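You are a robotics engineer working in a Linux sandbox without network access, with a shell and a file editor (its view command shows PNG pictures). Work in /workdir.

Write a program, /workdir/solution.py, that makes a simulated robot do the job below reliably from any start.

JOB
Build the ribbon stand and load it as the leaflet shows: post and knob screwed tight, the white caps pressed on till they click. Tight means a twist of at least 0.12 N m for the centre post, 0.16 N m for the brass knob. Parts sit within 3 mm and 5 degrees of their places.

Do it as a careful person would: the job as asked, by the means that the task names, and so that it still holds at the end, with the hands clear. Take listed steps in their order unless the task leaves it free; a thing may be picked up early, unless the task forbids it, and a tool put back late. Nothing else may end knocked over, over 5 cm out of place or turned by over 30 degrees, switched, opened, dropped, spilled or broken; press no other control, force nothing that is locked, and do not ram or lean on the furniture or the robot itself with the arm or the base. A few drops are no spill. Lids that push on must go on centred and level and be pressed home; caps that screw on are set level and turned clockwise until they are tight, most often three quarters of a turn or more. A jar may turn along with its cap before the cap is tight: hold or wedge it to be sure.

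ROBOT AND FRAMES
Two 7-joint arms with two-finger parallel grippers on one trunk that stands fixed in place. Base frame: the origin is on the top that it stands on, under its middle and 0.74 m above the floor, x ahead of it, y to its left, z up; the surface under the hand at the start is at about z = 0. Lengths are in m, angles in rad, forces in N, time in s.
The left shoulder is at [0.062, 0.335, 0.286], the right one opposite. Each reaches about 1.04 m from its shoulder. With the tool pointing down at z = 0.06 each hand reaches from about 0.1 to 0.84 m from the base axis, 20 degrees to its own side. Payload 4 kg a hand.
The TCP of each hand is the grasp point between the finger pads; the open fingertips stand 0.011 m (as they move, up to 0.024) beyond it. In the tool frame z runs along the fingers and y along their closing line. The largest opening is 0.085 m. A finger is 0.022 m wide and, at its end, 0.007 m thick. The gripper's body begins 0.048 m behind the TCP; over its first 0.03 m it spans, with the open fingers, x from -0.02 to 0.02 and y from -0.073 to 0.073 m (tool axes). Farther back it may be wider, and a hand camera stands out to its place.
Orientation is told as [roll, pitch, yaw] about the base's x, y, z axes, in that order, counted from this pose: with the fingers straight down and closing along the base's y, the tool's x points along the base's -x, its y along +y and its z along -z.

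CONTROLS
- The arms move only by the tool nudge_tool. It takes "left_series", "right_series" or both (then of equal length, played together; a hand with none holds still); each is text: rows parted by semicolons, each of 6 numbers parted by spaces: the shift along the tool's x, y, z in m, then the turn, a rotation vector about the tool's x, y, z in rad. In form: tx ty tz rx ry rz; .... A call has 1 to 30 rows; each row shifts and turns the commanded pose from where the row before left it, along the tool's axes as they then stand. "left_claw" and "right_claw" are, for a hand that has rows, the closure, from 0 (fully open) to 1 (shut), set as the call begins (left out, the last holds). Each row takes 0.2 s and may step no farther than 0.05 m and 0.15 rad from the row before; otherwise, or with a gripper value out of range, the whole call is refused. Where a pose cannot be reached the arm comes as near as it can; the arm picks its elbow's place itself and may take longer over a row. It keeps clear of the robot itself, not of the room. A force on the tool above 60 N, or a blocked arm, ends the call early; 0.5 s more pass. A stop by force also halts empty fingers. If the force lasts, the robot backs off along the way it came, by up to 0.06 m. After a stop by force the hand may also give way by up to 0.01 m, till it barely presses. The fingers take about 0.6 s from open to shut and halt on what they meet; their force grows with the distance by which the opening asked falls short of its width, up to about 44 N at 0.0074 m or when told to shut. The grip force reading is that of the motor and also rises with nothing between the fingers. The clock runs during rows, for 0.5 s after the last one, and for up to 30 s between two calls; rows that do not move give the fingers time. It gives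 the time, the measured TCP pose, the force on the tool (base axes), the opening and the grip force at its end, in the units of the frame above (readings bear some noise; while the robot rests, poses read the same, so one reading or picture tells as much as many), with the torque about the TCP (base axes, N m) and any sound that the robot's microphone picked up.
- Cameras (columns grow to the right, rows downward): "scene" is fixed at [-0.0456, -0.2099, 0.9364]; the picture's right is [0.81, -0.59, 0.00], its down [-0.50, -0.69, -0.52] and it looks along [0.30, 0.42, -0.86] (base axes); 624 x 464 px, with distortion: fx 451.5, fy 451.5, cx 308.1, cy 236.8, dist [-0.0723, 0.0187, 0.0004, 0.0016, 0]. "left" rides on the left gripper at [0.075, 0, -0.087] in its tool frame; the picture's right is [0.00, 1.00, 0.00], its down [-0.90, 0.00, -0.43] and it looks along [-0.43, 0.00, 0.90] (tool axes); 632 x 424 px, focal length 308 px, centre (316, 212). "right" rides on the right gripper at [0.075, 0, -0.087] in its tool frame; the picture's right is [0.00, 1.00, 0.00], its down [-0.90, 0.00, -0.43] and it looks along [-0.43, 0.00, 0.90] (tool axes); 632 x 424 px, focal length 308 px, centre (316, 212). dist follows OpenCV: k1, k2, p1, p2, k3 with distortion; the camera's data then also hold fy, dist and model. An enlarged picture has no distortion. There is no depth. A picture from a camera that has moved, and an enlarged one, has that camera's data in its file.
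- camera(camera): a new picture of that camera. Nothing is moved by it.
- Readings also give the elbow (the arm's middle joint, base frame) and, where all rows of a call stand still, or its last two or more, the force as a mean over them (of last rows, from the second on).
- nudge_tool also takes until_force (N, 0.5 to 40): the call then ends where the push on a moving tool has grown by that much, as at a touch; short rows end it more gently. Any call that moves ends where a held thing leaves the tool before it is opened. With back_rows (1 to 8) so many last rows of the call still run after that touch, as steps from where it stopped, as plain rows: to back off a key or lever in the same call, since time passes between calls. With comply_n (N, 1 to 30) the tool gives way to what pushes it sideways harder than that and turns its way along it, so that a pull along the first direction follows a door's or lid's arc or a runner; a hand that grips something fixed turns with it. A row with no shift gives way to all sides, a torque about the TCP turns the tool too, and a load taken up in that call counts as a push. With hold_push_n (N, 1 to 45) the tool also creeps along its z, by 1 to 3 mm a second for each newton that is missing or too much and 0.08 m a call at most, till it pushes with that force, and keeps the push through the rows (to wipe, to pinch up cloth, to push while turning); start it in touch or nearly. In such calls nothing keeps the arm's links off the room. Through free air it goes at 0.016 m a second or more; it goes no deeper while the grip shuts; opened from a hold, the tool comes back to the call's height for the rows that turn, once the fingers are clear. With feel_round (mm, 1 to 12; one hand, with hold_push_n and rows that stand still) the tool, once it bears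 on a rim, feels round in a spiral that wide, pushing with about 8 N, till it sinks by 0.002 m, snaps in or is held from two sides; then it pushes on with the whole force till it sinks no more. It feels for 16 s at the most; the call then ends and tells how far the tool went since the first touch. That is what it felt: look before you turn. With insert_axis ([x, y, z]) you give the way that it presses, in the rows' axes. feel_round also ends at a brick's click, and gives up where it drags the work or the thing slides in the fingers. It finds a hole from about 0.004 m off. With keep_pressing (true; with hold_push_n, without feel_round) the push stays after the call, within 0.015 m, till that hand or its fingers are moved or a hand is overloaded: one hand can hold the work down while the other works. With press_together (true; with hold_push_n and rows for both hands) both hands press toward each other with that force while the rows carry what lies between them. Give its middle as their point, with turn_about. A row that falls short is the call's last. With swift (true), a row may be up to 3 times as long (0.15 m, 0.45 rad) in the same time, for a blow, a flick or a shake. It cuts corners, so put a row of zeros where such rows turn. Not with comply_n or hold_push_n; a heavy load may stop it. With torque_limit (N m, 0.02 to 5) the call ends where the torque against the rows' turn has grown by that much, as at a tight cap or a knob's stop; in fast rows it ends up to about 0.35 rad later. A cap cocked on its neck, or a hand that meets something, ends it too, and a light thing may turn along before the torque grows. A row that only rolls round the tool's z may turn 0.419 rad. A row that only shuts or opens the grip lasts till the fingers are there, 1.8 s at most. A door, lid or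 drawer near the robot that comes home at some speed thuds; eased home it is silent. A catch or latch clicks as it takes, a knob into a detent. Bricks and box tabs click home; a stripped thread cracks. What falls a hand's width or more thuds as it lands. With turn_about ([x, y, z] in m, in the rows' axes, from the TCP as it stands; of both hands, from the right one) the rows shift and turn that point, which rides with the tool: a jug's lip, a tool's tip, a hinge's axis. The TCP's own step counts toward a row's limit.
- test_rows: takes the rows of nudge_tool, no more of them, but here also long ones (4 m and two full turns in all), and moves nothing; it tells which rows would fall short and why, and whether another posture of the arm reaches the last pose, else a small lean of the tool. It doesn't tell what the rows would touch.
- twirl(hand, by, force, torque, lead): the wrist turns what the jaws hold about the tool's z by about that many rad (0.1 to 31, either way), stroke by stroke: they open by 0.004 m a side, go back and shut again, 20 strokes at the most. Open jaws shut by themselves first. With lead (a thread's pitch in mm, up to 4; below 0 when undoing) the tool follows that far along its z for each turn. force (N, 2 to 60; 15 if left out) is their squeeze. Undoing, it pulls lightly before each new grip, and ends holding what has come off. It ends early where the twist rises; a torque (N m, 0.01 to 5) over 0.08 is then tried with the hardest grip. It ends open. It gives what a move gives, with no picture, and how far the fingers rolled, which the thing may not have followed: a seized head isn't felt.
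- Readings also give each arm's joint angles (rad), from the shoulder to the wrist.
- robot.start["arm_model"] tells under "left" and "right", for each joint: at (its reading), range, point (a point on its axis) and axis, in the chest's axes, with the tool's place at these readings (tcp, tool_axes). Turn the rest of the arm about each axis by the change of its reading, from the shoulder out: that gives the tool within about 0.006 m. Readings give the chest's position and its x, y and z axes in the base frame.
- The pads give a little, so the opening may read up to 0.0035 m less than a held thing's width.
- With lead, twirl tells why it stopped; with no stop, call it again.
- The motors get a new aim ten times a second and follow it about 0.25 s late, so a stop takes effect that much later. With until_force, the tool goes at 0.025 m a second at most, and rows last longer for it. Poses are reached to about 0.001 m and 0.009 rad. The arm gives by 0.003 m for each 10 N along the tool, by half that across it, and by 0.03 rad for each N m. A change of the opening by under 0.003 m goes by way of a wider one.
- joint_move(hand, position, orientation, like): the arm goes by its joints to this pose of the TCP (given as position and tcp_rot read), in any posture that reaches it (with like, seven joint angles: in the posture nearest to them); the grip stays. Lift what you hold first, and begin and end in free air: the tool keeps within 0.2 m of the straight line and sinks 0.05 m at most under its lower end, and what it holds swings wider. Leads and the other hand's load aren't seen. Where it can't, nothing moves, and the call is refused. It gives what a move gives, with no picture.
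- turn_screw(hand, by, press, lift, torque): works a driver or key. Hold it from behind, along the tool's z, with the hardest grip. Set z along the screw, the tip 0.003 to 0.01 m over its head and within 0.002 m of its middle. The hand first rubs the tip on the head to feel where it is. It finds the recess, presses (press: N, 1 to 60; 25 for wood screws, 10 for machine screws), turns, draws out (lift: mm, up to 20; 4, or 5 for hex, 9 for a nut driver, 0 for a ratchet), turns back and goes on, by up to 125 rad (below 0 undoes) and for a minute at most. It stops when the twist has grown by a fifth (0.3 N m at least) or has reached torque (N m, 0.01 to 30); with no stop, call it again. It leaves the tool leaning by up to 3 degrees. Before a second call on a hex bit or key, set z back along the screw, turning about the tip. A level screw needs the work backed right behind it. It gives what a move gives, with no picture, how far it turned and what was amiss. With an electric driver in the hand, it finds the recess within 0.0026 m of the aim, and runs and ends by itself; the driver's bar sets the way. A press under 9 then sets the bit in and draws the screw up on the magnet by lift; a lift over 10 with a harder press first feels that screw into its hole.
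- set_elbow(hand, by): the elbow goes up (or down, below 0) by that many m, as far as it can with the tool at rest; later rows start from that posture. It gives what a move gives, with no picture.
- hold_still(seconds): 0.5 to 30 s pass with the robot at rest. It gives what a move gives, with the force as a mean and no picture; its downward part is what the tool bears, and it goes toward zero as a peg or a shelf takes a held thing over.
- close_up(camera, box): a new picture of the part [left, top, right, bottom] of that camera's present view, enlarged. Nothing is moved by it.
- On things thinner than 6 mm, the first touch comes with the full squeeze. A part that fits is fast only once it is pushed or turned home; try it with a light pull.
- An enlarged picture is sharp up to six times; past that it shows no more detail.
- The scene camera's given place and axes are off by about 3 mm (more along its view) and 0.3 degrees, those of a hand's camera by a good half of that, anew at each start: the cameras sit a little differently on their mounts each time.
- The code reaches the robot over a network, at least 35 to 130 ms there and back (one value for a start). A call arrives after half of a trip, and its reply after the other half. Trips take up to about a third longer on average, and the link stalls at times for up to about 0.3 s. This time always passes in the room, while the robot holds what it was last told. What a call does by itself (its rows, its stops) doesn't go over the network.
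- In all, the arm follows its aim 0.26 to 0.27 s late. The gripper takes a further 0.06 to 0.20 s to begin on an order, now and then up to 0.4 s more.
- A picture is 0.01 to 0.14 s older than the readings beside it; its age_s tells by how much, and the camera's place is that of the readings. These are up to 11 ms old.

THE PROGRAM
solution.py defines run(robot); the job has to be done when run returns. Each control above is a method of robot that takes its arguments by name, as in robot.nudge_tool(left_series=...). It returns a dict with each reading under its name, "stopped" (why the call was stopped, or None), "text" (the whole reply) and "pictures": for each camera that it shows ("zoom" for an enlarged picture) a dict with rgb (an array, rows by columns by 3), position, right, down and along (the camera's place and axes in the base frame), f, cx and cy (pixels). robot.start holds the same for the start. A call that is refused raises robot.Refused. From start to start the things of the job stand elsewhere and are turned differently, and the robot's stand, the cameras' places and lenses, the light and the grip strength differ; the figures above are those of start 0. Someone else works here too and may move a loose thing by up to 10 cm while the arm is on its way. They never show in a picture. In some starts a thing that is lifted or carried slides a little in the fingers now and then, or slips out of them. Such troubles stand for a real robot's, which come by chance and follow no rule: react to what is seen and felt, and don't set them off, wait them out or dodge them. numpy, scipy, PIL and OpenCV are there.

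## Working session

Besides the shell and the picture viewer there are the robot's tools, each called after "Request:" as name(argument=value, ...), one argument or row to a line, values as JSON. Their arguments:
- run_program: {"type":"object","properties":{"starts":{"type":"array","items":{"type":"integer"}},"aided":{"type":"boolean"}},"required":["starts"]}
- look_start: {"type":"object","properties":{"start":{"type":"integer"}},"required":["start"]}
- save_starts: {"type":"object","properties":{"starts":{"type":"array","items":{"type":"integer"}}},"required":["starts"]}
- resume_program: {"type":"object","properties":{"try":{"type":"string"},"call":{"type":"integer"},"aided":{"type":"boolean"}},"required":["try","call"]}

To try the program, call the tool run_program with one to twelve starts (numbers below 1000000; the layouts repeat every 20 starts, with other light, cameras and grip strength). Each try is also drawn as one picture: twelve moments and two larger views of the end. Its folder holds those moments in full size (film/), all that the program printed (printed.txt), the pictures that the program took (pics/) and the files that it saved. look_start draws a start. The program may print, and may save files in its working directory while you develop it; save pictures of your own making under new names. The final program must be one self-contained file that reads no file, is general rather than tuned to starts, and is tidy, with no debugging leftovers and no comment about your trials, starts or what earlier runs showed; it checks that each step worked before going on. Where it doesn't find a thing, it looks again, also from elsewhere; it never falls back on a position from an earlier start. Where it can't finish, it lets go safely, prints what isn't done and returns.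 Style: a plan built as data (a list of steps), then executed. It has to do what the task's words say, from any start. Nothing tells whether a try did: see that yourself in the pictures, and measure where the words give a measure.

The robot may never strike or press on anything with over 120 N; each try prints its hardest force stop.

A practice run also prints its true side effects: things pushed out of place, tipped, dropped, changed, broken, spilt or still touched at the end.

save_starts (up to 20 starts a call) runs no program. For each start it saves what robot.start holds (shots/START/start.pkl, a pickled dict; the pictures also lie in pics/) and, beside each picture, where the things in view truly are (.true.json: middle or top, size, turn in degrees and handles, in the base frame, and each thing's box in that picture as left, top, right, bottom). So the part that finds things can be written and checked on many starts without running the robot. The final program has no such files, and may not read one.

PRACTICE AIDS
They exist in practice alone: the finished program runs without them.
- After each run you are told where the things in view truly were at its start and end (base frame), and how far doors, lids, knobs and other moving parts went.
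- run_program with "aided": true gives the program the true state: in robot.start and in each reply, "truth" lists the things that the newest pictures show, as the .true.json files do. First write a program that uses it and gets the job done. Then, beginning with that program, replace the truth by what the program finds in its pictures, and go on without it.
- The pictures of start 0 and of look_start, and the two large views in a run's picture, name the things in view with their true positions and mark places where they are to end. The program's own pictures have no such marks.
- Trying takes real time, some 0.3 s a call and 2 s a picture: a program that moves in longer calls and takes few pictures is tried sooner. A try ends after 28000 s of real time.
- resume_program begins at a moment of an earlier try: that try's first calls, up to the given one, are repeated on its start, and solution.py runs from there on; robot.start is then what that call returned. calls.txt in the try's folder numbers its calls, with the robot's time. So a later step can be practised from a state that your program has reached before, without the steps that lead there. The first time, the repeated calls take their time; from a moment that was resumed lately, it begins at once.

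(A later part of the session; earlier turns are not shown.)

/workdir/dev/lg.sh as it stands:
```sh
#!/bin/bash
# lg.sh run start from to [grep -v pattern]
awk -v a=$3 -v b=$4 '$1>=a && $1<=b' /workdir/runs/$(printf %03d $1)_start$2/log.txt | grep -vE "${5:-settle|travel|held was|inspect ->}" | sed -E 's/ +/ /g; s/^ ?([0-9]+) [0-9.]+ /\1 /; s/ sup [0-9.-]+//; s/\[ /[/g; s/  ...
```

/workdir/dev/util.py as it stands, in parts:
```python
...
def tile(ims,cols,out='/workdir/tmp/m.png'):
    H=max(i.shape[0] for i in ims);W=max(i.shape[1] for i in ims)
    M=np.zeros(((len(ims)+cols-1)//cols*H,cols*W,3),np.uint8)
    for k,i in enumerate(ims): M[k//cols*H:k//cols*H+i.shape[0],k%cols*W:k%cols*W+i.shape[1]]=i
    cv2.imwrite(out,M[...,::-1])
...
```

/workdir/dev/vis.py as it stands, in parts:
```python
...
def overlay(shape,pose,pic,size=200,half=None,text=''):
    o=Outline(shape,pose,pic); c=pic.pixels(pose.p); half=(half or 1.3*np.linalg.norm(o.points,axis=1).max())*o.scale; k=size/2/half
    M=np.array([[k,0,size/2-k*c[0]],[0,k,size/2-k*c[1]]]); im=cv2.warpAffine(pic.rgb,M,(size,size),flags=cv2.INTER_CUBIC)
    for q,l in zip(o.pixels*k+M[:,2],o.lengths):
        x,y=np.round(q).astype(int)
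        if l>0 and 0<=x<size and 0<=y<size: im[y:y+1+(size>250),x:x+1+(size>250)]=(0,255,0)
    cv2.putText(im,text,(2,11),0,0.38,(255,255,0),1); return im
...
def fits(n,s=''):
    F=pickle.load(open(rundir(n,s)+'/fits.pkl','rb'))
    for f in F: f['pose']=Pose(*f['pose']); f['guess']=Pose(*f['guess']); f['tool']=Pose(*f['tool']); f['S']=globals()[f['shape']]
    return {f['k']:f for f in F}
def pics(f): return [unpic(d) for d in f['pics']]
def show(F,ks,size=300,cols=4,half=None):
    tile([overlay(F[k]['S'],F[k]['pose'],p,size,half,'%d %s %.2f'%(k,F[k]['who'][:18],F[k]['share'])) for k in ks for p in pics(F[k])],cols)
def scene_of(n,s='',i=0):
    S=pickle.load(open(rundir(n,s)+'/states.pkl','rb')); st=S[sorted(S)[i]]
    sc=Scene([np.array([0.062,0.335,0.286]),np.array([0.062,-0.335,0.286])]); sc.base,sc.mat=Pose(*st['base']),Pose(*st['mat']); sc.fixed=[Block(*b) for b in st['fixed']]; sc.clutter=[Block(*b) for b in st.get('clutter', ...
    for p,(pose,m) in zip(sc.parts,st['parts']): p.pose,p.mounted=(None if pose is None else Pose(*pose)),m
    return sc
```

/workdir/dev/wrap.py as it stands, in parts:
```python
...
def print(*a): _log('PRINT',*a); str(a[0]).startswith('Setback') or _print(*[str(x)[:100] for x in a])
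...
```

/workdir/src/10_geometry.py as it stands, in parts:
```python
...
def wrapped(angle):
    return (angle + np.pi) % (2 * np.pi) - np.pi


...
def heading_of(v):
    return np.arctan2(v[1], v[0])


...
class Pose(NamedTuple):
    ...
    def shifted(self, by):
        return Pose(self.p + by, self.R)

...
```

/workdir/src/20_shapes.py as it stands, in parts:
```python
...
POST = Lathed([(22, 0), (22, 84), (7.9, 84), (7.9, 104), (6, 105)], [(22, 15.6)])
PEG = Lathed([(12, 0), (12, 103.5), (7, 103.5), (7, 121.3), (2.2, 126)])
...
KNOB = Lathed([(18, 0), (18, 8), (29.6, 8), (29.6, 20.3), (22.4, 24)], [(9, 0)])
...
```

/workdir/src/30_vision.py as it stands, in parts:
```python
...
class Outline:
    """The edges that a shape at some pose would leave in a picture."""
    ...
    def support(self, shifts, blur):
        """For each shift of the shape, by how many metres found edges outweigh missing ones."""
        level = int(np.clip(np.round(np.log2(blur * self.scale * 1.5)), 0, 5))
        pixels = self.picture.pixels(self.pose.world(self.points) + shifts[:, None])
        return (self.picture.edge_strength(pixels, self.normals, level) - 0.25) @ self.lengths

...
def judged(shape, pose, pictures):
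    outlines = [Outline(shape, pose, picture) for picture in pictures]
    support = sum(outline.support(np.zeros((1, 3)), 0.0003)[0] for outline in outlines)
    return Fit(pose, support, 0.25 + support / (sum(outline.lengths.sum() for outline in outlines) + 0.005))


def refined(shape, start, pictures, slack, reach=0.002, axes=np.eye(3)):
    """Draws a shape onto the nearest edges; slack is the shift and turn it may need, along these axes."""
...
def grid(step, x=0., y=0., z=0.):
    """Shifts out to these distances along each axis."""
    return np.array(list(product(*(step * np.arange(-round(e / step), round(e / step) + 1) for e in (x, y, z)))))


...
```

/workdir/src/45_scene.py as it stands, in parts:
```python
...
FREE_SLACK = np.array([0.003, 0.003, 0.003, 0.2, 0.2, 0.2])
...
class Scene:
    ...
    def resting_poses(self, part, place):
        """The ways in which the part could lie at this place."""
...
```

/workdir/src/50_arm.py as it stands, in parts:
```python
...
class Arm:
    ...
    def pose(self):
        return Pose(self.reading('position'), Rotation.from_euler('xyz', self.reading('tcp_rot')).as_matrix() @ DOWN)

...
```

View /workdir/tmp/m.png

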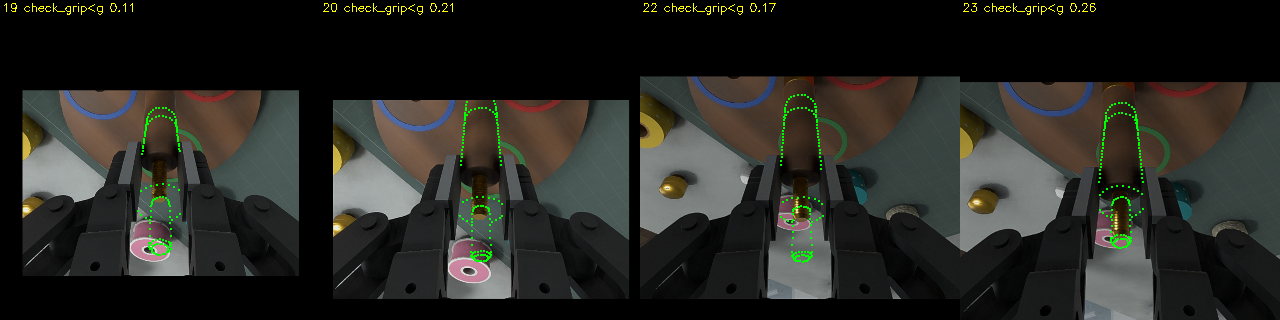

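```bash
cd /workdir && sed -n 136,146p runs/023_start8/calls.txt; dev/lg.sh 23 8 138 143 xxx; echo; dev/lg.sh 23 3 222 275; sed -n 234,240p runs/023_start3/calls.txt; echo; dev/lg.sh 23 3 760 866
```

```text
136 239.7 s nudge_tool
137 240.6 s nudge_tool
138 241.6 s nudge_tool
139 242.5 s nudge_tool
140 245.2 s nudge_tool
141 247.1 s joint_move
142 248.3 s hold_still
143 248.4 s close_up
144 249.7 s hold_still
145 249.8 s close_up
146 251.0 s nudge_tool
138 fingers 0.000 -> 0.0216 42.3 N F[0.8 -0.6 0.7] [0.4204 0.3156 0.0846]
141 travel l [0.3152 0.1506 0.1373] h0.87 l0.00 q3 0.0 q7 -1.5 err [-0. -0.1 -0.1]
143 fit 18 check_base<engage BASE [0.3152 0.1507 0.033] ax[0. 0. 1.] share 0.68 d [0. 0.1 0.] 
143 held was [-0.0001 0. 0.0199] ax[-0.001 -0. -1.] w 0.0216

227 fit 39 inspect<g PEG [0.4195 0.2699 0.0758] ax[-0.008 -0.002 1.] share 0.39 d [0.5 2.2 -0.2] true-fit [0.5 0.1 0.2]
227 fit 40 inspect<g PEG [0.4195 0.2699 0.0757] ax[-0.007 -0.001 1.] share 0.39 d [-0. -0. -0.1] true-fit [0.5 0.1 0.3]
227 grasp left cost 0.05 [0.4193 0.2699 0.1098] h-1.38 l0.00 held [-0. -0. 0.0341] slant 0.00 put None
233 fit 41 pick_up<fetch PEG [0.4195 0.27 0.0757] ax[-0.007 -0.001 1.] share 0.45 d [0. 0.1 0.] true-fit [0.5 0. 0.3]
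234 lower [0.065 5. 0.004] -> False [0.4192 0.2701 0.1129] F[0.7 -0.1 -0.2] foot None
237 fingers 0.000 -> 0.0116 42.9 N F[-0.4 0.1 0.2] [0.4189 0.2701 0.1109]
239 PRINT Setback: the wood peg slipped out of the fingers.
241 fingers 0.011 -> 0.0107 0.1 N F[-1. 0.6 -0.5] [0.3834 0.0503 0.1518]
244 fingers 0.085 -> 0.0854 0.0 N F[0. -0.6 0.1] [0.4292 0.1045 0.2191]
253 fit 42 inspect<g PEG [0.319 0.1177 0.0117] ax[-1. -0.007 0.019] share 0.74 d [-59.9 2.5 -58.3] true-fit [1. 0.3 1.3]
253 fit 43 inspect<g PEG [0.319 0.1177 0.0115] ax[-1. -0.008 0.019] share 0.74 d [-0. 0. -0.1] true-fit [1. 0.3 1.5]
253 grasp right cost 3.40 [0.2899 0.1175 0.0338] h0.01 l0.79 held [0.0048 0. 0.0363] slant -0.77 put None
259 TWIST right [-0.82 -0.63 -1.54 2.36 -0.57 0.46 -0.36]
260 TWIST right [-0.83 -0.66 -1.5 2.36 -0.65 0.48 -0.27]
261 TWIST right [-0.82 -0.66 -1.5 2.36 -0.65 0.48 -0.27]
271 fit 44 pick_up<fetch PEG [0.3191 0.1181 0.0115] ax[-1. -0.009 0.019] share 0.71 d [0.1 0.4 0.] true-fit [0.9 -0.1 1.5]
272 lower [0.0123 5. 0.004] -> False [0.2898 0.1173 0.0361] F[0.7 -0.2 -0.3] foot None
234 468.7 s nudge_tool
235 469.6 s nudge_tool
236 470.4 s nudge_tool
237 471.6 s nudge_tool
238 472.6 s nudge_tool
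239 475.3 s nudge_tool
240 476.9 s hold_still

765 fit 137 pick_up<fetch KNOB [0.3691 -0.2945 0.0184] ax[0.024 0.288 0.957] share 0.29 d [-0.6 0.2 0.] 
766 lower [0.0293 5. 0.004] -> False [0.3708 -0.289 0.0408] F[1. 0.3 -0.5] foot None
768 fingers 0.000 -> 0.0300 42.7 N F[0.7 0.4 0.3] [0.3701 -0.2895 0.036]
773 fit 138 check_base<engage BASE [0.3144 -0.0507 0.033] ax[0. 0. 1.] share 0.34 d [-0. -0.5 0.] 
775 fit 139 check_grip<g KNOB [0.3143 -0.0493 0.1712] ax[0.001 0.003 1.] share 0.18 d [0.1 1. 0.1] 
775 fit 140 check_grip<g KNOB [0.3141 -0.0518 0.1748] ax[0.017 0.217 0.976] share 0.18 d [-0.3 -3.9 3.2] 
775 held now [-0.0012 -0. 0.0183] ax[-0.005 -0.001 -1.]
780 lower [0.02 3.] -> True [0.3134 -0.051 0.1683] F[0. 0.5 1.] foot [0.3136 -0.0498 0.138]
785 lower [0.0201 3.] -> True [0.3144 -0.0527 0.168] F[-0.7 -0.2 0.2] foot [0.3145 -0.0515 0.1377]
791 lower [0.0212 3.] -> True [0.3145 -0.0513 0.1684] F[-0.1 0.2 0.7] foot [0.3147 -0.0502 0.1381]
795 fit 141 check_base<engage BASE [0.3143 -0.0507 0.033] ax[0. 0. 1.] share 0.35 d [-0.1 0. 0.] 
797 fit 142 check_grip<g KNOB [0.314 -0.0486 0.1637] ax[-0.001 0.005 1.] share 0.16 d [0. 0.3 0.] 
797 fit 143 check_grip<g KNOB [0.3138 -0.0504 0.1664] ax[0.014 0.204 0.979] share 0.19 d [-0.4 -3.9 2.] 
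797 held now [-0.0015 -0. 0.0183] ax[-0.007 -0.001 -1.]
799 lower [0.02 3.] -> True [0.3131 -0.054 0.1683] F[0.2 0.1 0.4] foot [0.3133 -0.0526 0.1379]
805 lower [0.0199 3.] -> True [0.3133 -0.0525 0.1684] F[-0.8 0.8 0.5] foot [0.3134 -0.051 0.1381]
808 lower [0.0198 3.] -> True [0.3152 -0.052 0.1682] F[-0.3 -0.1 1.4] foot [0.3154 -0.0505 0.1379]
812 fit 144 check_base<engage BASE [0.3143 -0.0507 0.033] ax[0. 0. 1.] share 0.37 d [-0. -0. 0.] 
814 fit 145 check_grip<g KNOB [0.3154 -0.0516 0.1641] ax[-0.001 0.003 1.] share 0.15 d [0. -0.1 -0.] 
814 fit 146 check_grip<g KNOB [0.3155 -0.0511 0.1523] ax[-0.003 -0.036 0.999] share 0.17 d [-0.1 -2. -12.6] 
814 held now [-0.0014 -0.0001 0.0183] ax[-0.005 -0.001 -1.]
816 lower [0.02 3.] -> True [0.3156 -0.053 0.1679] F[-0.1 0.6 -0.1] foot [0.3158 -0.0516 0.1375]
820 lower [0.0209 3.] -> True [0.3143 -0.0509 0.1682] F[0.1 0.4 0.5] foot [0.3145 -0.0495 0.1379]
823 lower [0.0202 3.] -> True [0.3122 -0.0516 0.1683] F[1. 0. 0.2] foot [0.3124 -0.0502 0.1379]
827 fit 147 check_base<engage BASE [0.3144 -0.0505 0.033] ax[0. 0. 1.] share 0.35 d [0.1 0.2 0.] 
829 fit 148 check_grip<g KNOB [0.3132 -0.0502 0.1644] ax[0.001 0.002 1.] share 0.05 d [-0. 0.1 -0.] 
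829 fit 149 check_grip<g KNOB [0.3132 -0.0523 0.1706] ax[0.023 0.282 0.959] share 0.25 d [-0.3 -4.4 5.5] 
829 held now [0.0006 -0.0001 0.0121] ax[-0.285 -0.001 -0.958]
829 PRINT Setback: the brass knob sits too crooked in the fingers.
833 fit 150 check_grip<g KNOB [0.3132 -0.0521 0.1706] ax[0.024 0.283 0.959] share 0.27 d [0.1 0.2 -0.] 
833 fit 151 check_grip<g KNOB [0.3131 -0.0531 0.1653] ax[0.044 0.533 0.845] share 0.33 d [-0.1 -1.4 -5.2] 
833 held now [0.0004 -0.0001 0.0121] ax[-0.286 -0.001 -0.958]
833 PRINT Setback: there is no free spot on the mat.
837 fit 152 check_grip<g KNOB [0.3133 -0.052 0.1706] ax[0.022 0.281 0.959] share 0.26 d [0.1 0.2 -0.] 
837 fit 153 check_grip<g KNOB [0.3132 -0.0531 0.1645] ax[0.043 0.555 0.831] share 0.32 d [-0.1 -1.5 -6.] 
837 held now [0.0002 -0.0002 0.0121] ax[-0.284 -0.002 -0.959]
837 PRINT Setback: there is no free spot on the mat.
841 fit 154 check_grip<g KNOB [0.3133 -0.052 0.1705] ax[0.022 0.28 0.96] share 0.27 d [0. -0.1 -0.] 
841 fit 155 check_grip<g KNOB [0.3132 -0.0528 0.1645] ax[0.043 0.548 0.835] share 0.30 d [-0.1 -1.5 -6.1] 
841 held now [0.0003 -0.0002 0.0122] ax[-0.284 -0.002 -0.959]
841 PRINT Setback: there is no free spot on the mat.
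845 fit 156 check_grip<g KNOB [0.3133 -0.052 0.1705] ax[0.025 0.281 0.959] share 0.27 d [0.1 -0. -0.] 
845 fit 157 check_grip<g KNOB [0.3133 -0.0528 0.1645] ax[0.045 0.548 0.835] share 0.30 d [-0.1 -1.4 -6.1] 
845 held now [0.0003 -0.0003 0.0122] ax[-0.285 -0.002 -0.958]
845 PRINT Setback: there is no free spot on the mat.
849 fit 158 check_grip<g KNOB [0.3134 -0.0519 0.1705] ax[0.025 0.281 0.959] share 0.27 d [0.1 0.1 -0.] 
849 fit 159 check_grip<g KNOB [0.3133 -0.0528 0.1651] ax[0.044 0.519 0.854] share 0.31 d [-0.1 -1.4 -5.5] 
849 held now [0.0002 -0.0003 0.0122] ax[-0.285 -0.003 -0.959]
849 PRINT Setback: there is no free spot on the mat.
853 fit 160 check_grip<g KNOB [0.3135 -0.0518 0.1705] ax[0.026 0.28 0.96] share 0.27 d [0.1 0.1 -0.] 
853 fit 161 check_grip<g KNOB [0.3134 -0.0528 0.165] ax[0.044 0.518 0.854] share 0.32 d [-0.1 -1.5 -5.5] 
853 held now [0.0002 -0.0004 0.0122] ax[-0.284 -0.004 -0.959]
853 PRINT Setback: there is no free spot on the mat.
853 PRINT Stopping, as the brass knob could not be mounted. Not mounted: brass knob, white cap, white cap, white cap.
857 fit 162 check_grip<g KNOB [0.3136 -0.0519 0.1704] ax[0.025 0.279 0.96] share 0.28 d [0.1 0.1 -0.] 
857 fit 163 check_grip<g KNOB [0.3135 -0.0529 0.1643] ax[0.046 0.556 0.83] share 0.34 d [-0.1 -1.6 -6.2] 
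857 held now [0.0001 -0.0004 0.0123] ax[-0.282 -0.005 -0.959]
858 lower [0.1564 2.5 0.003] -> True [0.3125 -0.0522 0.1694] F[0.3 0.3 0.4] foot [0.3126 -0.0556 0.1431]
859 HEARD thud
859 fingers 0.041 -> 0.0413 0.3 N F[0.3 -0.6 -0.3] [0.3125 -0.0522 0.1693]
866 END cpu 48 real 1476 mem 252
```

```bash
cd /workdir && python - <<'EOF'
exec(open('dev/vis.py').read())
ims=[]
for s in (3,9,15):
    F=fits(23,s); last=None
    for k,f in F.items():
        if f['shape']=='KNOB' and f['who'].startswith('inspect') and k+1 in F and F[k+1]['who'].startswith('pick_up'):
            print(s,k,f['pose'].p,f['pose'].R[:,2],round(f['share'],2))
            for p in pics(f): ims.append(overlay(KNOB,f['pose'],p,210,0.028,'s%d %d %.2f'%(s,k,f['share'])))
tile(ims,6)
EOF
```

```text
3 131 [0.1467 0.0258 0.0114] [ 0.0092 -0.0055 -0.9999] 0.61
3 136 [ 0.3697 -0.2947  0.0184] [0.023  0.2877 0.9574] 0.33
9 133 [0.1352 0.4214 0.0109] [ 0.0141 -0.0153 -0.9998] 0.63
9 138 [ 0.289  -0.0896  0.0184] [-0.0405 -0.3293  0.9434] 0.31
9 141 [ 0.2877 -0.0886  0.0163] [ 0.1353 -0.0844  0.9872] 0.33
9 152 [0.3157 0.0338 0.0183] [-0.0394 -0.3711  0.9278] 0.31
9 155 [0.3152 0.0323 0.0211] [0.6484 0.7613 0.0009] 0.51
9 160 [ 0.2508 -0.0903  0.0215] [0.7094 0.7048 0.0056] 0.51
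9 165 [ 0.3335 -0.0905  0.0189] [0.0007 0.0081 1.    ] 0.55
15 150 [0.2524 0.1867 0.0185] [-0.0008  0.0197  0.9998] 0.61
15 153 [0.2762 0.2086 0.0209] [-0.3412  0.94    0.0036] 0.53
15 158 [ 0.2938 -0.1958  0.018 ] [-0.4433  0.0652  0.894 ] 0.35
15 161 [ 0.2933 -0.1406  0.0198] [0.0485 0.3781 0.9245] 0.3
15 164 [ 0.2942 -0.1425  0.0192] [-0.0667 -0.2297  0.971 ] 0.3
15 181 [ 0.2956 -0.1906  0.018 ] [ 0.0327 -0.1013  0.9943] 0.31
15 184 [ 0.2984 -0.1877  0.0195] [ 0.0252 -0.2032  0.9788] 0.3
15 201 [ 0.2888 -0.1952  0.0171] [0.2318 0.0198 0.9726] 0.32
```

View /workdir/tmp/m.png

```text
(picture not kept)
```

```bash
cd /workdir && python - <<'EOF'
exec(open('dev/vis.py').read())
for s,ks in ((3,[136]),(9,[138,141,152,155,165]),(15,[158,161,164,181,184,201])):
    F=fits(23,s); sc=scene_of(23,s,14); part=sc.parts[14]
    for k in ks:
        f=F[k-1]; P=pics(f); G=[f['guess']]+sc.resting_poses(part,f['guess'].p)
        t=time.time(); shifts=grid(0.0025,0.0125,0.0125,0.005); out=[]
        for g in G:
            sup=sum(Outline(KNOB,g,p).support(shifts,0.0013) for p in P); g2=g.shifted(shifts[sup.argmax()])
            L=sum(Outline(KNOB,g,p).lengths.sum() for p in P)
            out.append((sup.max(),sup.max()/L,refined(KNOB,g2,P,FREE_SLACK,0.0026)))
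        best=max(o[2].support for o in out); good=[o[2].support>0.85*best for o in out]
        r1=[i for i,j in enumerate(np.argsort([-o[0] for o in out])) if good[j]]; r2=[i for i,j in enumerate(np.argsort([-o[1] for o in out])) if good[j]]
        b=max((o[2] for o in out),key=lambda f:f.support)
        print(s,k,'%.1fs'%(time.time()-t),b.pose.p,b.pose.R[:,2],'%.2f'%b.share,r1,r2,((b.pose.p-f['guess'].p)*1000).round())
EOF
```

```text
3 136 1.4s [ 0.3686 -0.2935  0.0214] [ 0.8587 -0.5116 -0.0308] 0.50 [5] [5] [-1. -0. -0.]
9 138 1.3s [ 0.2881 -0.0904  0.0211] [0.9989 0.0081 0.0468] 0.50 [6, 10] [3, 5] [-2. -0. -1.]
9 141 1.2s [ 0.2877 -0.089   0.0206] [ 0.9871 -0.1341  0.0878] 0.48 [14] [12] [-1.  1.  2.]
9 152 1.3s [0.3152 0.0324 0.0206] [ 0.6569  0.7538 -0.0136] 0.49 [6] [6] [5. 1. 2.]
9 155 1.3s [0.3152 0.0323 0.0211] [ 0.6496  0.7603 -0.0012] 0.51 [0] [0] [-1. -2.  3.]
9 165 1.3s [ 0.3335 -0.0905  0.0189] [-0.      0.0077  1.    ] 0.55 [0, 1, 3, 4, 5, 6] [0, 1, 3, 4, 5, 6] [ 3. -0. -0.]
15 158 1.1s [ 0.2921 -0.1955  0.0204] [ 0.3239 -0.7617  0.5612] 0.48 [14] [9] [ 1. -4. -0.]
15 161 1.2s [ 0.2931 -0.1391  0.0204] [ 0.7778 -0.6284  0.0094] 0.48 [8, 24] [5, 24] [-3.  2.  1.]
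15 164 1.3s [ 0.2926 -0.1423  0.021 ] [ 0.925  -0.3799  0.0049] 0.49 [8] [4] [-1. -2.  1.]
15 181 1.0s [ 0.2937 -0.1904  0.0206] [ 0.9738 -0.2101  0.0873] 0.50 [14, 16] [12, 15] [3. 1. 2.]
15 184 1.7s [ 0.2968 -0.1883  0.0212] [0.9982 0.0603 0.0033] 0.49 [10] [8] [1. 2. 3.]
15 201 1.4s [ 0.2887 -0.1951  0.0206] [ 0.9948 -0.061   0.0812] 0.48 [6] [6] [-2. -3.  0.]
```

```bash
cd /workdir && python - <<'EOF'
exec(open('dev/vis.py').read())
for s in (0,2,9):
    F=fits(23,s); last=None
    for k,f in F.items():
        if not f['step'] or f['step'][2] not in('plate','knob','cap'): continue
        T={t['name']:t for t in f['truth']}
        cur=[(n[:5],T[n]['yaw'],T[n]['centre']) for n in('top plate','centre post') if n in T]
        extra=''
        if f['shape'] in('BASE','PLATE'): extra='%s %s yaw %.1f'%(f['shape'],f['pose'].p,np.degrees(wrapped(3*heading_of(f['pose'].R[:,0]))/3))
        if (cur!=last and len(cur)==2) or (extra and not f['who'].startswith('check_grip')): print(s,k,f['step'][2],f['who'][:10],cur,extra)
        if len(cur)==2: last=cur
EOF
for s in 0 2 3 9 15 18 19; do grep -B12 -m1 TWIRL runs/023_start$s/log.txt | grep -E "travel|TWIST" | tail -2| cut -c1-100; done
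```

```text
0 131 plate inspect<g [('top p', -80.0, [0.289, 0.532, 0.027]), ('centr', -85.0, [0.315, 0.25, 0.086])] PLATE [0.2748 0.5303 0.0261] yaw 10.0
0 132 plate inspect<g [('top p', -80.0, [0.289, 0.532, 0.027]), ('centr', -85.0, [0.315, 0.25, 0.086])] PLATE [0.2748 0.5303 0.0261] yaw 10.0
0 133 plate pick_up<fe [('top p', -80.0, [0.289, 0.532, 0.027]), ('centr', -85.0, [0.315, 0.25, 0.086])] PLATE [0.2747 0.5301 0.0261] yaw 10.1
0 134 plate check_base [('top p', -90.0, [0.328, 0.251, 0.164]), ('centr', -85.0, [0.315, 0.25, 0.086])] BASE [0.3148 0.2505 0.033 ] yaw 0.1
0 137 plate inspect<g [('top p', -90.0, [0.329, 0.249, 0.121]), ('centr', -85.0, [0.315, 0.25, 0.086])] PLATE [0.3152 0.2502 0.12  ] yaw -0.2
0 138 plate inspect<g [('top p', -90.0, [0.329, 0.249, 0.121]), ('centr', -85.0, [0.315, 0.25, 0.086])] PLATE [0.3152 0.2502 0.12  ] yaw -0.2
0 147 knob check_base [('top p', -90.0, [0.329, 0.249, 0.121]), ('centr', -85.0, [0.315, 0.25, 0.086])] BASE [0.315  0.2503 0.033 ] yaw 0.1
0 150 knob inspect<g [('top p', -94.0, [0.329, 0.249, 0.121]), ('centr', -89.0, [0.315, 0.25, 0.086])] 
0 155 cap check_base [('top p', -94.0, [0.329, 0.249, 0.121]), ('centr', -89.0, [0.315, 0.25, 0.086])] BASE [0.3146 0.2505 0.033 ] yaw 0.0
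0 158 cap inspect<g [('top p', -94.0, [0.33, 0.249, 0.121]), ('centr', -89.0, [0.315, 0.25, 0.086])] 
0 191 cap check_base [('top p', -94.0, [0.33, 0.249, 0.121]), ('centr', -89.0, [0.315, 0.25, 0.086])] BASE [0.3151 0.2502 0.033 ] yaw 0.0
2 119 plate inspect<g [('top p', -80.0, [0.289, 0.232, 0.027]), ('centr', -82.0, [0.315, -0.05, 0.086])] PLATE [0.2744 0.2299 0.0261] yaw 10.1
2 120 plate inspect<g [('top p', -80.0, [0.289, 0.232, 0.027]), ('centr', -82.0, [0.315, -0.05, 0.086])] PLATE [0.2744 0.2299 0.0261] yaw 10.1
2 121 plate pick_up<fe [('top p', -80.0, [0.289, 0.232, 0.027]), ('centr', -82.0, [0.315, -0.05, 0.086])] PLATE [0.275  0.2302 0.0261] yaw 10.2
2 122 plate check_base [('top p', -90.0, [0.326, -0.05, 0.164]), ('centr', -82.0, [0.315, -0.05, 0.086])] BASE [ 0.3147 -0.05    0.033 ] yaw 0.0
2 125 plate inspect<g [('top p', -91.0, [0.329, -0.05, 0.121]), ('centr', -82.0, [0.315, -0.05, 0.086])] PLATE [ 0.314  -0.0496  0.1203] yaw -0.4
2 126 plate inspect<g [('top p', -91.0, [0.329, -0.05, 0.121]), ('centr', -82.0, [0.315, -0.05, 0.086])] PLATE [ 0.314  -0.0497  0.1203] yaw -0.4
2 130 knob check_base [('top p', -91.0, [0.329, -0.05, 0.121]), ('centr', -82.0, [0.315, -0.05, 0.086])] BASE [ 0.3147 -0.0503  0.033 ] yaw 0.0
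2 133 knob inspect<g [('top p', -93.0, [0.329, -0.05, 0.121]), ('centr', -84.0, [0.315, -0.05, 0.086])] 
2 138 cap check_base [('top p', -93.0, [0.329, -0.05, 0.121]), ('centr', -84.0, [0.315, -0.05, 0.086])] BASE [ 0.3146 -0.0506  0.033 ] yaw -0.1
9 119 plate inspect<g [('top p', -80.0, [0.289, 0.432, 0.027]), ('centr', -99.0, [0.315, 0.15, 0.086])] PLATE [0.2752 0.4298 0.0258] yaw 10.0
9 120 plate inspect<g [('top p', -80.0, [0.289, 0.432, 0.027]), ('centr', -99.0, [0.315, 0.15, 0.086])] PLATE [0.2752 0.4298 0.0258] yaw 10.0
9 121 plate pick_up<fe [('top p', -80.0, [0.289, 0.432, 0.027]), ('centr', -99.0, [0.315, 0.15, 0.086])] PLATE [0.2751 0.4295 0.0258] yaw 10.1
9 122 plate check_grip [('top p', -80.0, [0.29, 0.432, 0.043]), ('centr', -99.0, [0.315, 0.15, 0.086])] PLATE [0.2755 0.43   0.042 ] yaw 9.8
9 124 plate inspect<g [('top p', -90.0, [0.264, -0.088, 0.011]), ('centr', -99.0, [0.315, 0.15, 0.086])] PLATE [ 0.2496 -0.0885  0.0104] yaw -0.0
9 125 plate inspect<g [('top p', -90.0, [0.264, -0.088, 0.011]), ('centr', -99.0, [0.315, 0.15, 0.086])] PLATE [ 0.2496 -0.0885  0.0104] yaw -0.0
9 126 plate pick_up<fe [('top p', -90.0, [0.264, -0.088, 0.011]), ('centr', -99.0, [0.315, 0.15, 0.086])] PLATE [ 0.2495 -0.0886  0.0104] yaw -0.1
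9 127 plate check_base [('top p', -90.0, [0.329, 0.151, 0.163]), ('centr', -99.0, [0.315, 0.15, 0.086])] BASE [0.3154 0.1497 0.033 ] yaw 0.2
9 130 plate inspect<g [('top p', -90.0, [0.329, 0.149, 0.121]), ('centr', -99.0, [0.315, 0.15, 0.086])] PLATE [0.315  0.1493 0.1202] yaw 0.3
9 131 plate inspect<g [('top p', -90.0, [0.329, 0.149, 0.121]), ('centr', -99.0, [0.315, 0.15, 0.086])] PLATE [0.315  0.1493 0.1202] yaw 0.3
9 143 knob check_base [('top p', -90.0, [0.329, 0.149, 0.121]), ('centr', -99.0, [0.315, 0.15, 0.086])] BASE [0.3156 0.1498 0.033 ] yaw 0.1
9 146 knob check_base [('top p', -90.0, [0.329, 0.149, 0.121]), ('centr', -99.0, [0.315, 0.15, 0.086])] BASE [0.3154 0.1496 0.033 ] yaw -0.0
9 149 knob inspect<g [('top p', -89.0, [0.329, 0.15, 0.121]), ('centr', -99.0, [0.315, 0.15, 0.086])] 
9 167 knob check_base [('top p', -89.0, [0.329, 0.15, 0.121]), ('centr', -99.0, [0.315, 0.15, 0.086])] BASE [0.3153 0.1497 0.033 ] yaw 0.1
9 170 knob inspect<g [('top p', -94.0, [0.329, 0.149, 0.121]), ('centr', -103.0, [0.315, 0.15, 0.086])] 
9 175 cap check_base [('top p', -94.0, [0.329, 0.149, 0.121]), ('centr', -103.0, [0.315, 0.15, 0.086])] BASE [0.3154 0.1497 0.033 ] yaw 0.0
9 178 cap check_base [('top p', -94.0, [0.329, 0.149, 0.121]), ('centr', -103.0, [0.315, 0.15, 0.086])] BASE [0.3154 0.1496 0.033 ] yaw 0.0
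9 181 cap check_base [('top p', -94.0, [0.329, 0.149, 0.121]), ('centr', -103.0, [0.315, 0.15, 0.086])] BASE [0.3152 0.1495 0.033 ] yaw 0.1
9 184 cap check_base [('top p', -94.0, [0.329, 0.149, 0.121]), ('centr', -103.0, [0.315, 0.15, 0.086])] BASE [0.315  0.1496 0.033 ] yaw 0.1
9 192 cap check_base [('top p', -94.0, [0.329, 0.149, 0.121]), ('centr', -103.0, [0.315, 0.15, 0.086])] BASE [0.3151 0.1498 0.033 ] yaw 0.1
9 195 cap check_base [('top p', -94.0, [0.329, 0.149, 0.121]), ('centr', -103.0, [0.315, 0.15, 0.086])] BASE [0.3152 0.1496 0.033 ] yaw 0.0
9 198 cap inspect<g [('top p', -93.0, [0.329, 0.149, 0.121]), ('centr', -103.0, [0.315, 0.15, 0.086])] 
9 206 cap inspect<g [('top p', -93.0, [0.33, 0.149, 0.121]), ('centr', -103.0, [0.315, 0.15, 0.086])] 
 117  187.5     travel l [0.3179 0.2518 0.139 ] h-1.24 l0.00 q3 0.1 q7 1.0 err [3.4 1.1 2.2]
 129  261.0 TWIST left [-0.62  1.06 -1.67  2.33  1.13  1.3   3.06]
 135  277.1 TWIST left [ 0.34  0.89 -1.1   1.75  0.91  1.09  2.96]
 119  206.8     travel l [ 0.3141 -0.0494  0.1384] h-1.33 l-0.00 q3 0.0 q7 0.4 err [-0.2  1.3 -0.4]
 129  229.2     travel l [0.314  0.1504 0.1389] h0.68 l0.00 q3 -0.0 q7 -1.3 err [-1.6  0.3 -0.7]
 138  302.2 TWIST left [-0.28  0.85 -1.4   2.2   1.02  1.04  3.03]
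 127  217.9     travel l [0.3147 0.046  0.1394] h0.64 l-0.00 q3 0.1 q7 -1.4 err [-0.5 -3.7  0.7]
 137  291.9 TWIST left [ 0.05  0.87 -1.27  2.    0.98  1.07  2.98]
 111  185.5     travel l [0.3148 0.2503 0.1366] h-1.24 l0.00 q3 -0.1 q7 0.9 err [ 0.1  0.6 -0.2]
 122  258.8 TWIST left [-0.63  1.07 -1.68  2.34  1.13  1.3   3.06]
 111  179.3     travel l [0.3164 0.2508 0.137 ] h-0.82 l0.00 q3 -0.1 q7 0.5 err [ 1.3  1.1 -0.1]
 121  250.7 TWIST left [-0.64  0.96 -1.59  2.34  1.1   1.17  3.06]
```

```bash
cd /workdir && dev/lg.sh 23 19 140 335 "settle|travel|held was|inspect ->|fingers 0.085|check_base" | cut -c1-150; dev/lg.sh 23 18 425 470 | grep -E "grasp|PRINT"
```

```text
149 fit 23 inspect<g PEG [0.4192 0.4698 0.077] ax[0.005 -0.012 1.] share 0.28 d [-2.1 -1.9 1.] true-fit [0.8 0.2 -1.]
149 fit 24 inspect<g PEG [0.4192 0.4699 0.0771] ax[0.006 -0.013 1.] share 0.28 d [0. 0.1 0.] true-fit [0.8 0.1 -1.1]
158 fit 25 inspect<g PEG [0.4162 0.7398 0.0066] ax[-1. 0.002 0.006] share 0.41 d [4.8 23.4 -56.4] 
158 fit 26 inspect<g PEG [0.4163 0.7398 0.0066] ax[-1. 0.002 0.006] share 0.41 d [0.2 0. -0.] 
158 grasp left cost 1.96 [0.3873 0.7399 0.0268] h-0.00 l0.79 held [0.0063 -0. 0.0348] slant -0.78 put None
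167 fit 27 pick_up<fetch PEG [0.4171 0.7392 0.0066] ax[-1. 0.001 0.006] share 0.22 d [0.7 -0.7 0.] 
168 lower [0.0143 5. 0.004] -> False [0.3873 0.7404 0.0298] F[0. 0.3 -0.2] foot None
170 fingers 0.000 -> 0.0000 22.9 N F[0.4 0. 0.8] [0.3865 0.7401 0.0269]
170 PRINT Setback: the fingers did not close squarely on the wood peg.
172 fingers 0.011 -> 0.0109 0.0 N F[-0.3 -0.4 -0.3] [0.3866 0.7402 0.027]
182 fit 28 inspect<g PEG [0.4051 0.7322 0.0029] ax[-1. -0.007 0.022] share 0.38 d [-11.3 -7.6 -3.7] 
182 fit 29 inspect<g PEG [0.4041 0.7324 0.0024] ax[-1. -0.003 0.009] share 0.40 d [-1. 0.1 -0.5] 
182 grasp left cost 4.70 [0.3871 0.7323 0.0261] h0.00 l0.00 held [0.017 0. 0.0237] slant -1.56 put 1.5707963267948966
186 fit 30 pick_up<fetch PEG [0.4026 0.7327 0.0024] ax[-1. -0.017 0.009] share 0.20 d [-1.5 0.3 0.] 
187 lower [0.0177 5. 0.004] -> False [0.3873 0.7319 0.0299] F[-0.2 0. 0.] foot None
190 fingers 0.000 -> 0.0000 24.4 N F[0. 0. -0.8] [0.3869 0.7322 0.0265]
190 PRINT Setback: the fingers did not close squarely on the wood peg.
192 fingers 0.011 -> 0.0107 0.0 N F[-0.8 -0.1 -0.4] [0.3869 0.7322 0.0265]
200 fit 31 inspect<g PEG [0.4195 0.5202 0.0762] ax[-0.001 -0.003 1.] share 0.35 d [-1.9 -1.5 0.2] true-fit [0.5 -0.2 -0.2]
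200 fit 32 inspect<g PEG [0.4195 0.5202 0.0762] ax[-0.001 -0.004 1.] share 0.35 d [0. 0. 0.1] true-fit [0.5 -0.2 -0.2]
200 grasp left cost 0.07 [0.4195 0.5202 0.1103] h1.10 l0.00 held [0.0001 -0. 0.0341] slant -0.00 put None
206 fit 33 pick_up<fetch PEG [0.4197 0.5203 0.0762] ax[-0.001 -0.004 1.] share 0.41 d [0.2 0. 0.] true-fit [0.3 -0.3 -0.2]
207 lower [0.0639 5. 0.004] -> False [0.4201 0.5202 0.1132] F[-0.3 0.4 0.] foot None
209 fingers 0.000 -> 0.0121 29.9 N F[-0.1 -0.6 0.6] [0.4195 0.52 0.1095]
216 fit 35 check_grip<g PEG [0.2877 0.2012 0.1168] ax[0.008 0.017 1.] share 0.39 d [-0.7 -0.5 -0.1] true-fit [0.3 -0.2 0.2]
216 fit 36 check_grip<g PEG [0.2918 0.2053 0.1125] ax[-0.161 -0.167 0.973] share 0.28 d [8. 8.8 -5.3] true-fit [-3.8 -4.3 4.5]
216 held now [-0.0006 -0.0002 0.0333] ax[0.013 -0.002 -1.]
222 lower [0.027 3.] -> True [0.2867 0.2022 0.1096] F[0.8 -1.3 1.2] foot [0.2868 0.2017 0.0132]
223 fingers 0.023 -> 0.0239 0.2 N F[-0.4 -1. 0.] [0.2862 0.203 0.1094]
232 fit 37 inspect<g PEG [0.2863 0.2019 0.0759] ax[0.001 -0.004 1.] share 0.44 d [-0.1 0.4 -0.1] true-fit [0.7 0.1 0.1]
232 fit 38 inspect<g PEG [0.2863 0.2019 0.0759] ax[0.001 -0.004 1.] share 0.44 d [0. -0. 0.] true-fit [0.7 0.1 0.1]
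232 === ('push_home', 'wood', 'peg', 'blue', 0.0, -0.02, 0.0) cpu 25 real 511
240 fit 39 inspect<g PEG [0.4183 0.57 0.0759] ax[0.004 -0.002 1.] share 0.40 d [-3.2 -1.7 -0.1] true-fit [0.7 0. 0.1]
240 fit 40 inspect<g PEG [0.4183 0.57 0.0759] ax[0.004 -0.002 1.] share 0.40 d [0. 0. -0.] true-fit [0.7 -0. 0.1]
240 grasp left cost 0.06 [0.4184 0.57 0.11] h0.77 l0.00 held [-0. -0. 0.0341] slant 0.00 put None
245 fit 41 pick_up<fetch PEG [0.4183 0.5698 0.0759] ax[0.004 -0.002 1.] share 0.42 d [-0. -0.2 0.] true-fit [0.7 0.2 0.1]
246 lower [0.064 5. 0.004] -> False [0.4191 0.57 0.1116] F[-0.5 0.8 0.6] foot None
249 fingers 0.000 -> 0.0121 29.6 N F[-0.1 -1.1 0.6] [0.4183 0.5697 0.1102]
257 fit 43 check_grip<g PEG [0.2866 0.2988 0.1158] ax[0.007 0.001 1.] share 0.43 d [-0.3 0.7 -0.1] true-fit [0.4 -0.8 0.2]
257 fit 44 check_grip<g PEG [0.2826 0.3006 0.1207] ax[0.186 -0.104 0.977] share 0.28 d [2. -1.2 3.8] true-fit [4.4 -2.6 -4.7]
257 held now [-0.0004 -0.0004 0.0344] ax[0.006 -0.002 -1.]
260 lower [0.027 3.] -> True [0.2872 0.2985 0.11] F[-0.1 -0.3 0.3] foot [0.2867 0.299 0.0126]
261 fingers 0.023 -> 0.0237 0.1 N F[0.9 0. 0.6] [0.2871 0.2985 0.11]
269 fit 45 inspect<g PEG [0.2865 0.2986 0.0762] ax[-0.001 0.003 1.] share 0.41 d [-0.1 -0.3 0.2] true-fit [0.5 0.4 -0.2]
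269 fit 46 inspect<g PEG [0.2865 0.2986 0.0761] ax[-0.001 0.003 1.] share 0.41 d [0. 0. -0.] true-fit [0.5 0.4 -0.1]
269 === ('push_home', 'wood', 'peg', 'red', 0.0, -0.02, 0.0) cpu 26 real 574
277 fit 47 inspect<g PEG [0.3933 0.7382 -0.0013] ax[-1. 0.002 -0.006] share 0.38 d [-10.8 5.9 -3.7] 
277 fit 48 inspect<g PEG [0.3931 0.7382 -0.0014] ax[-1. -0.001 -0.017] share 0.40 d [-0.2 -0. -0.1] 
277 PRINT Setback: the hands cannot get at the wood peg.
285 fit 49 inspect<g PEG [0.3959 0.741 -0.0007] ax[-0.999 0.015 0.051] share 0.44 d [2.8 2.8 0.7] 
285 fit 50 inspect<g PEG [0.396 0.741 -0.0008] ax[-0.999 0.015 0.053] share 0.44 d [0.1 -0. -0.1] 
285 PRINT Setback: the hands cannot get at the wood peg.
293 fit 51 inspect<g PEG [0.3933 0.7421 0.0006] ax[-0.999 0.013 0.044] share 0.44 d [-2.7 1.1 1.4] 
293 fit 52 inspect<g PEG [0.3925 0.7421 0.0007] ax[-0.999 0.014 0.045] share 0.44 d [-0.7 0. 0.1] 
293 PRINT Setback: the hands cannot get at the wood peg.
301 fit 53 inspect<g PEG [0.3849 0.729 0.0035] ax[-1. 0.006 0.002] share 0.38 d [-7.6 -13.1 2.8] 
301 fit 54 inspect<g PEG [0.3852 0.729 0.0035] ax[-1. 0.005 -0.001] share 0.38 d [0.2 -0. -0.] 
301 grasp left cost 3.31 [0.3648 0.7291 0.0278] h-0.01 l0.20 held [0.0152 0. 0.0279] slant -1.37 put 1.5707963267948966
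307 fit 55 pick_up<fetch PEG [0.3863 0.7288 0.0035] ax[-1. 0.005 -0.001] share 0.35 d [1.1 -0.2 0.] 
308 lower [0.016 5. 0.004] -> False [0.3639 0.7289 0.0312] F[-1. 0.3 -0.1] foot None
313 fingers 0.000 -> 0.0000 21.5 N F[1. -0.3 0.] [0.3651 0.7294 0.0276]
313 PRINT Setback: the fingers did not close squarely on the wood peg.
315 fingers 0.011 -> 0.0106 0.1 N F[0. -0.1 0.4] [0.365 0.7294 0.0276]
323 fit 56 inspect<g PEG [0.3929 0.7349 0.0104] ax[1. -0.002 0.008] share 0.51 d [7.7 6. 6.9] 
323 fit 57 inspect<g PEG [0.393 0.7349 0.0104] ax[1. -0.002 0.008] share 0.50 d [0.1 0. -0.] 
323 grasp left cost 2.03 [0.4221 0.7349 0.0268] h-0.00 l-0.79 held [-0.009 0. 0.0322] slant 0.78 put None
329 fit 58 pick_up<fetch PEG [0.3932 0.7356 0.0104] ax[1. -0.011 0.008] share 0.10 d [0.2 0.6 0.] 
329 PRINT Setback: the wood peg is no longer where it was seen.
331 PRINT Setback: the place cannot be seen.
333 PRINT Setback: the place cannot be seen.
333 PRINT Stopping, as the wood peg could not be mounted. Not mounted: wood peg, green bobbin, blue tape, red spool, orange bobbin, yellow tape, pink 
335 END cpu 38 real 670 mem 248
439 grasp left cost 1.18 [0.0644 0.1087 0.0297] h0.09 l-0.65 held [0.0036 0. 0.0192] slant -0.65 put None
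439 PRINT Setback: there is no free way for the hand.
453 grasp right cost 1.86 [0.0558 0.108 0.0329] h1.17 l0.00 held [0. -0. 0.0204] slant -0.00 put None
453 PRINT Setback: there is no free way for the hand.
466 grasp right cost 1.88 [0.0558 0.1079 0.0326] h1.08 l0.00 held [-0. -0. 0.0204] slant 0.00 put None
466 PRINT Setback: there is no free way for the hand.
```

```bash
cd /workdir
python - <<'EOF'
exec(open('dev/vis.py').read())
F=fits(23,19); show(F,[24,26,32,57],size=320)
for k in (24,32): print([judged(PEG,F[k]['pose'],[p]).share for p in pics(F[k])])
EOF
```

```text
[np.float64(0.3142748573867627), np.float64(0.23505400187207193)]
[np.float64(0.3680390856701557), np.float64(0.32420542723734824)]
```

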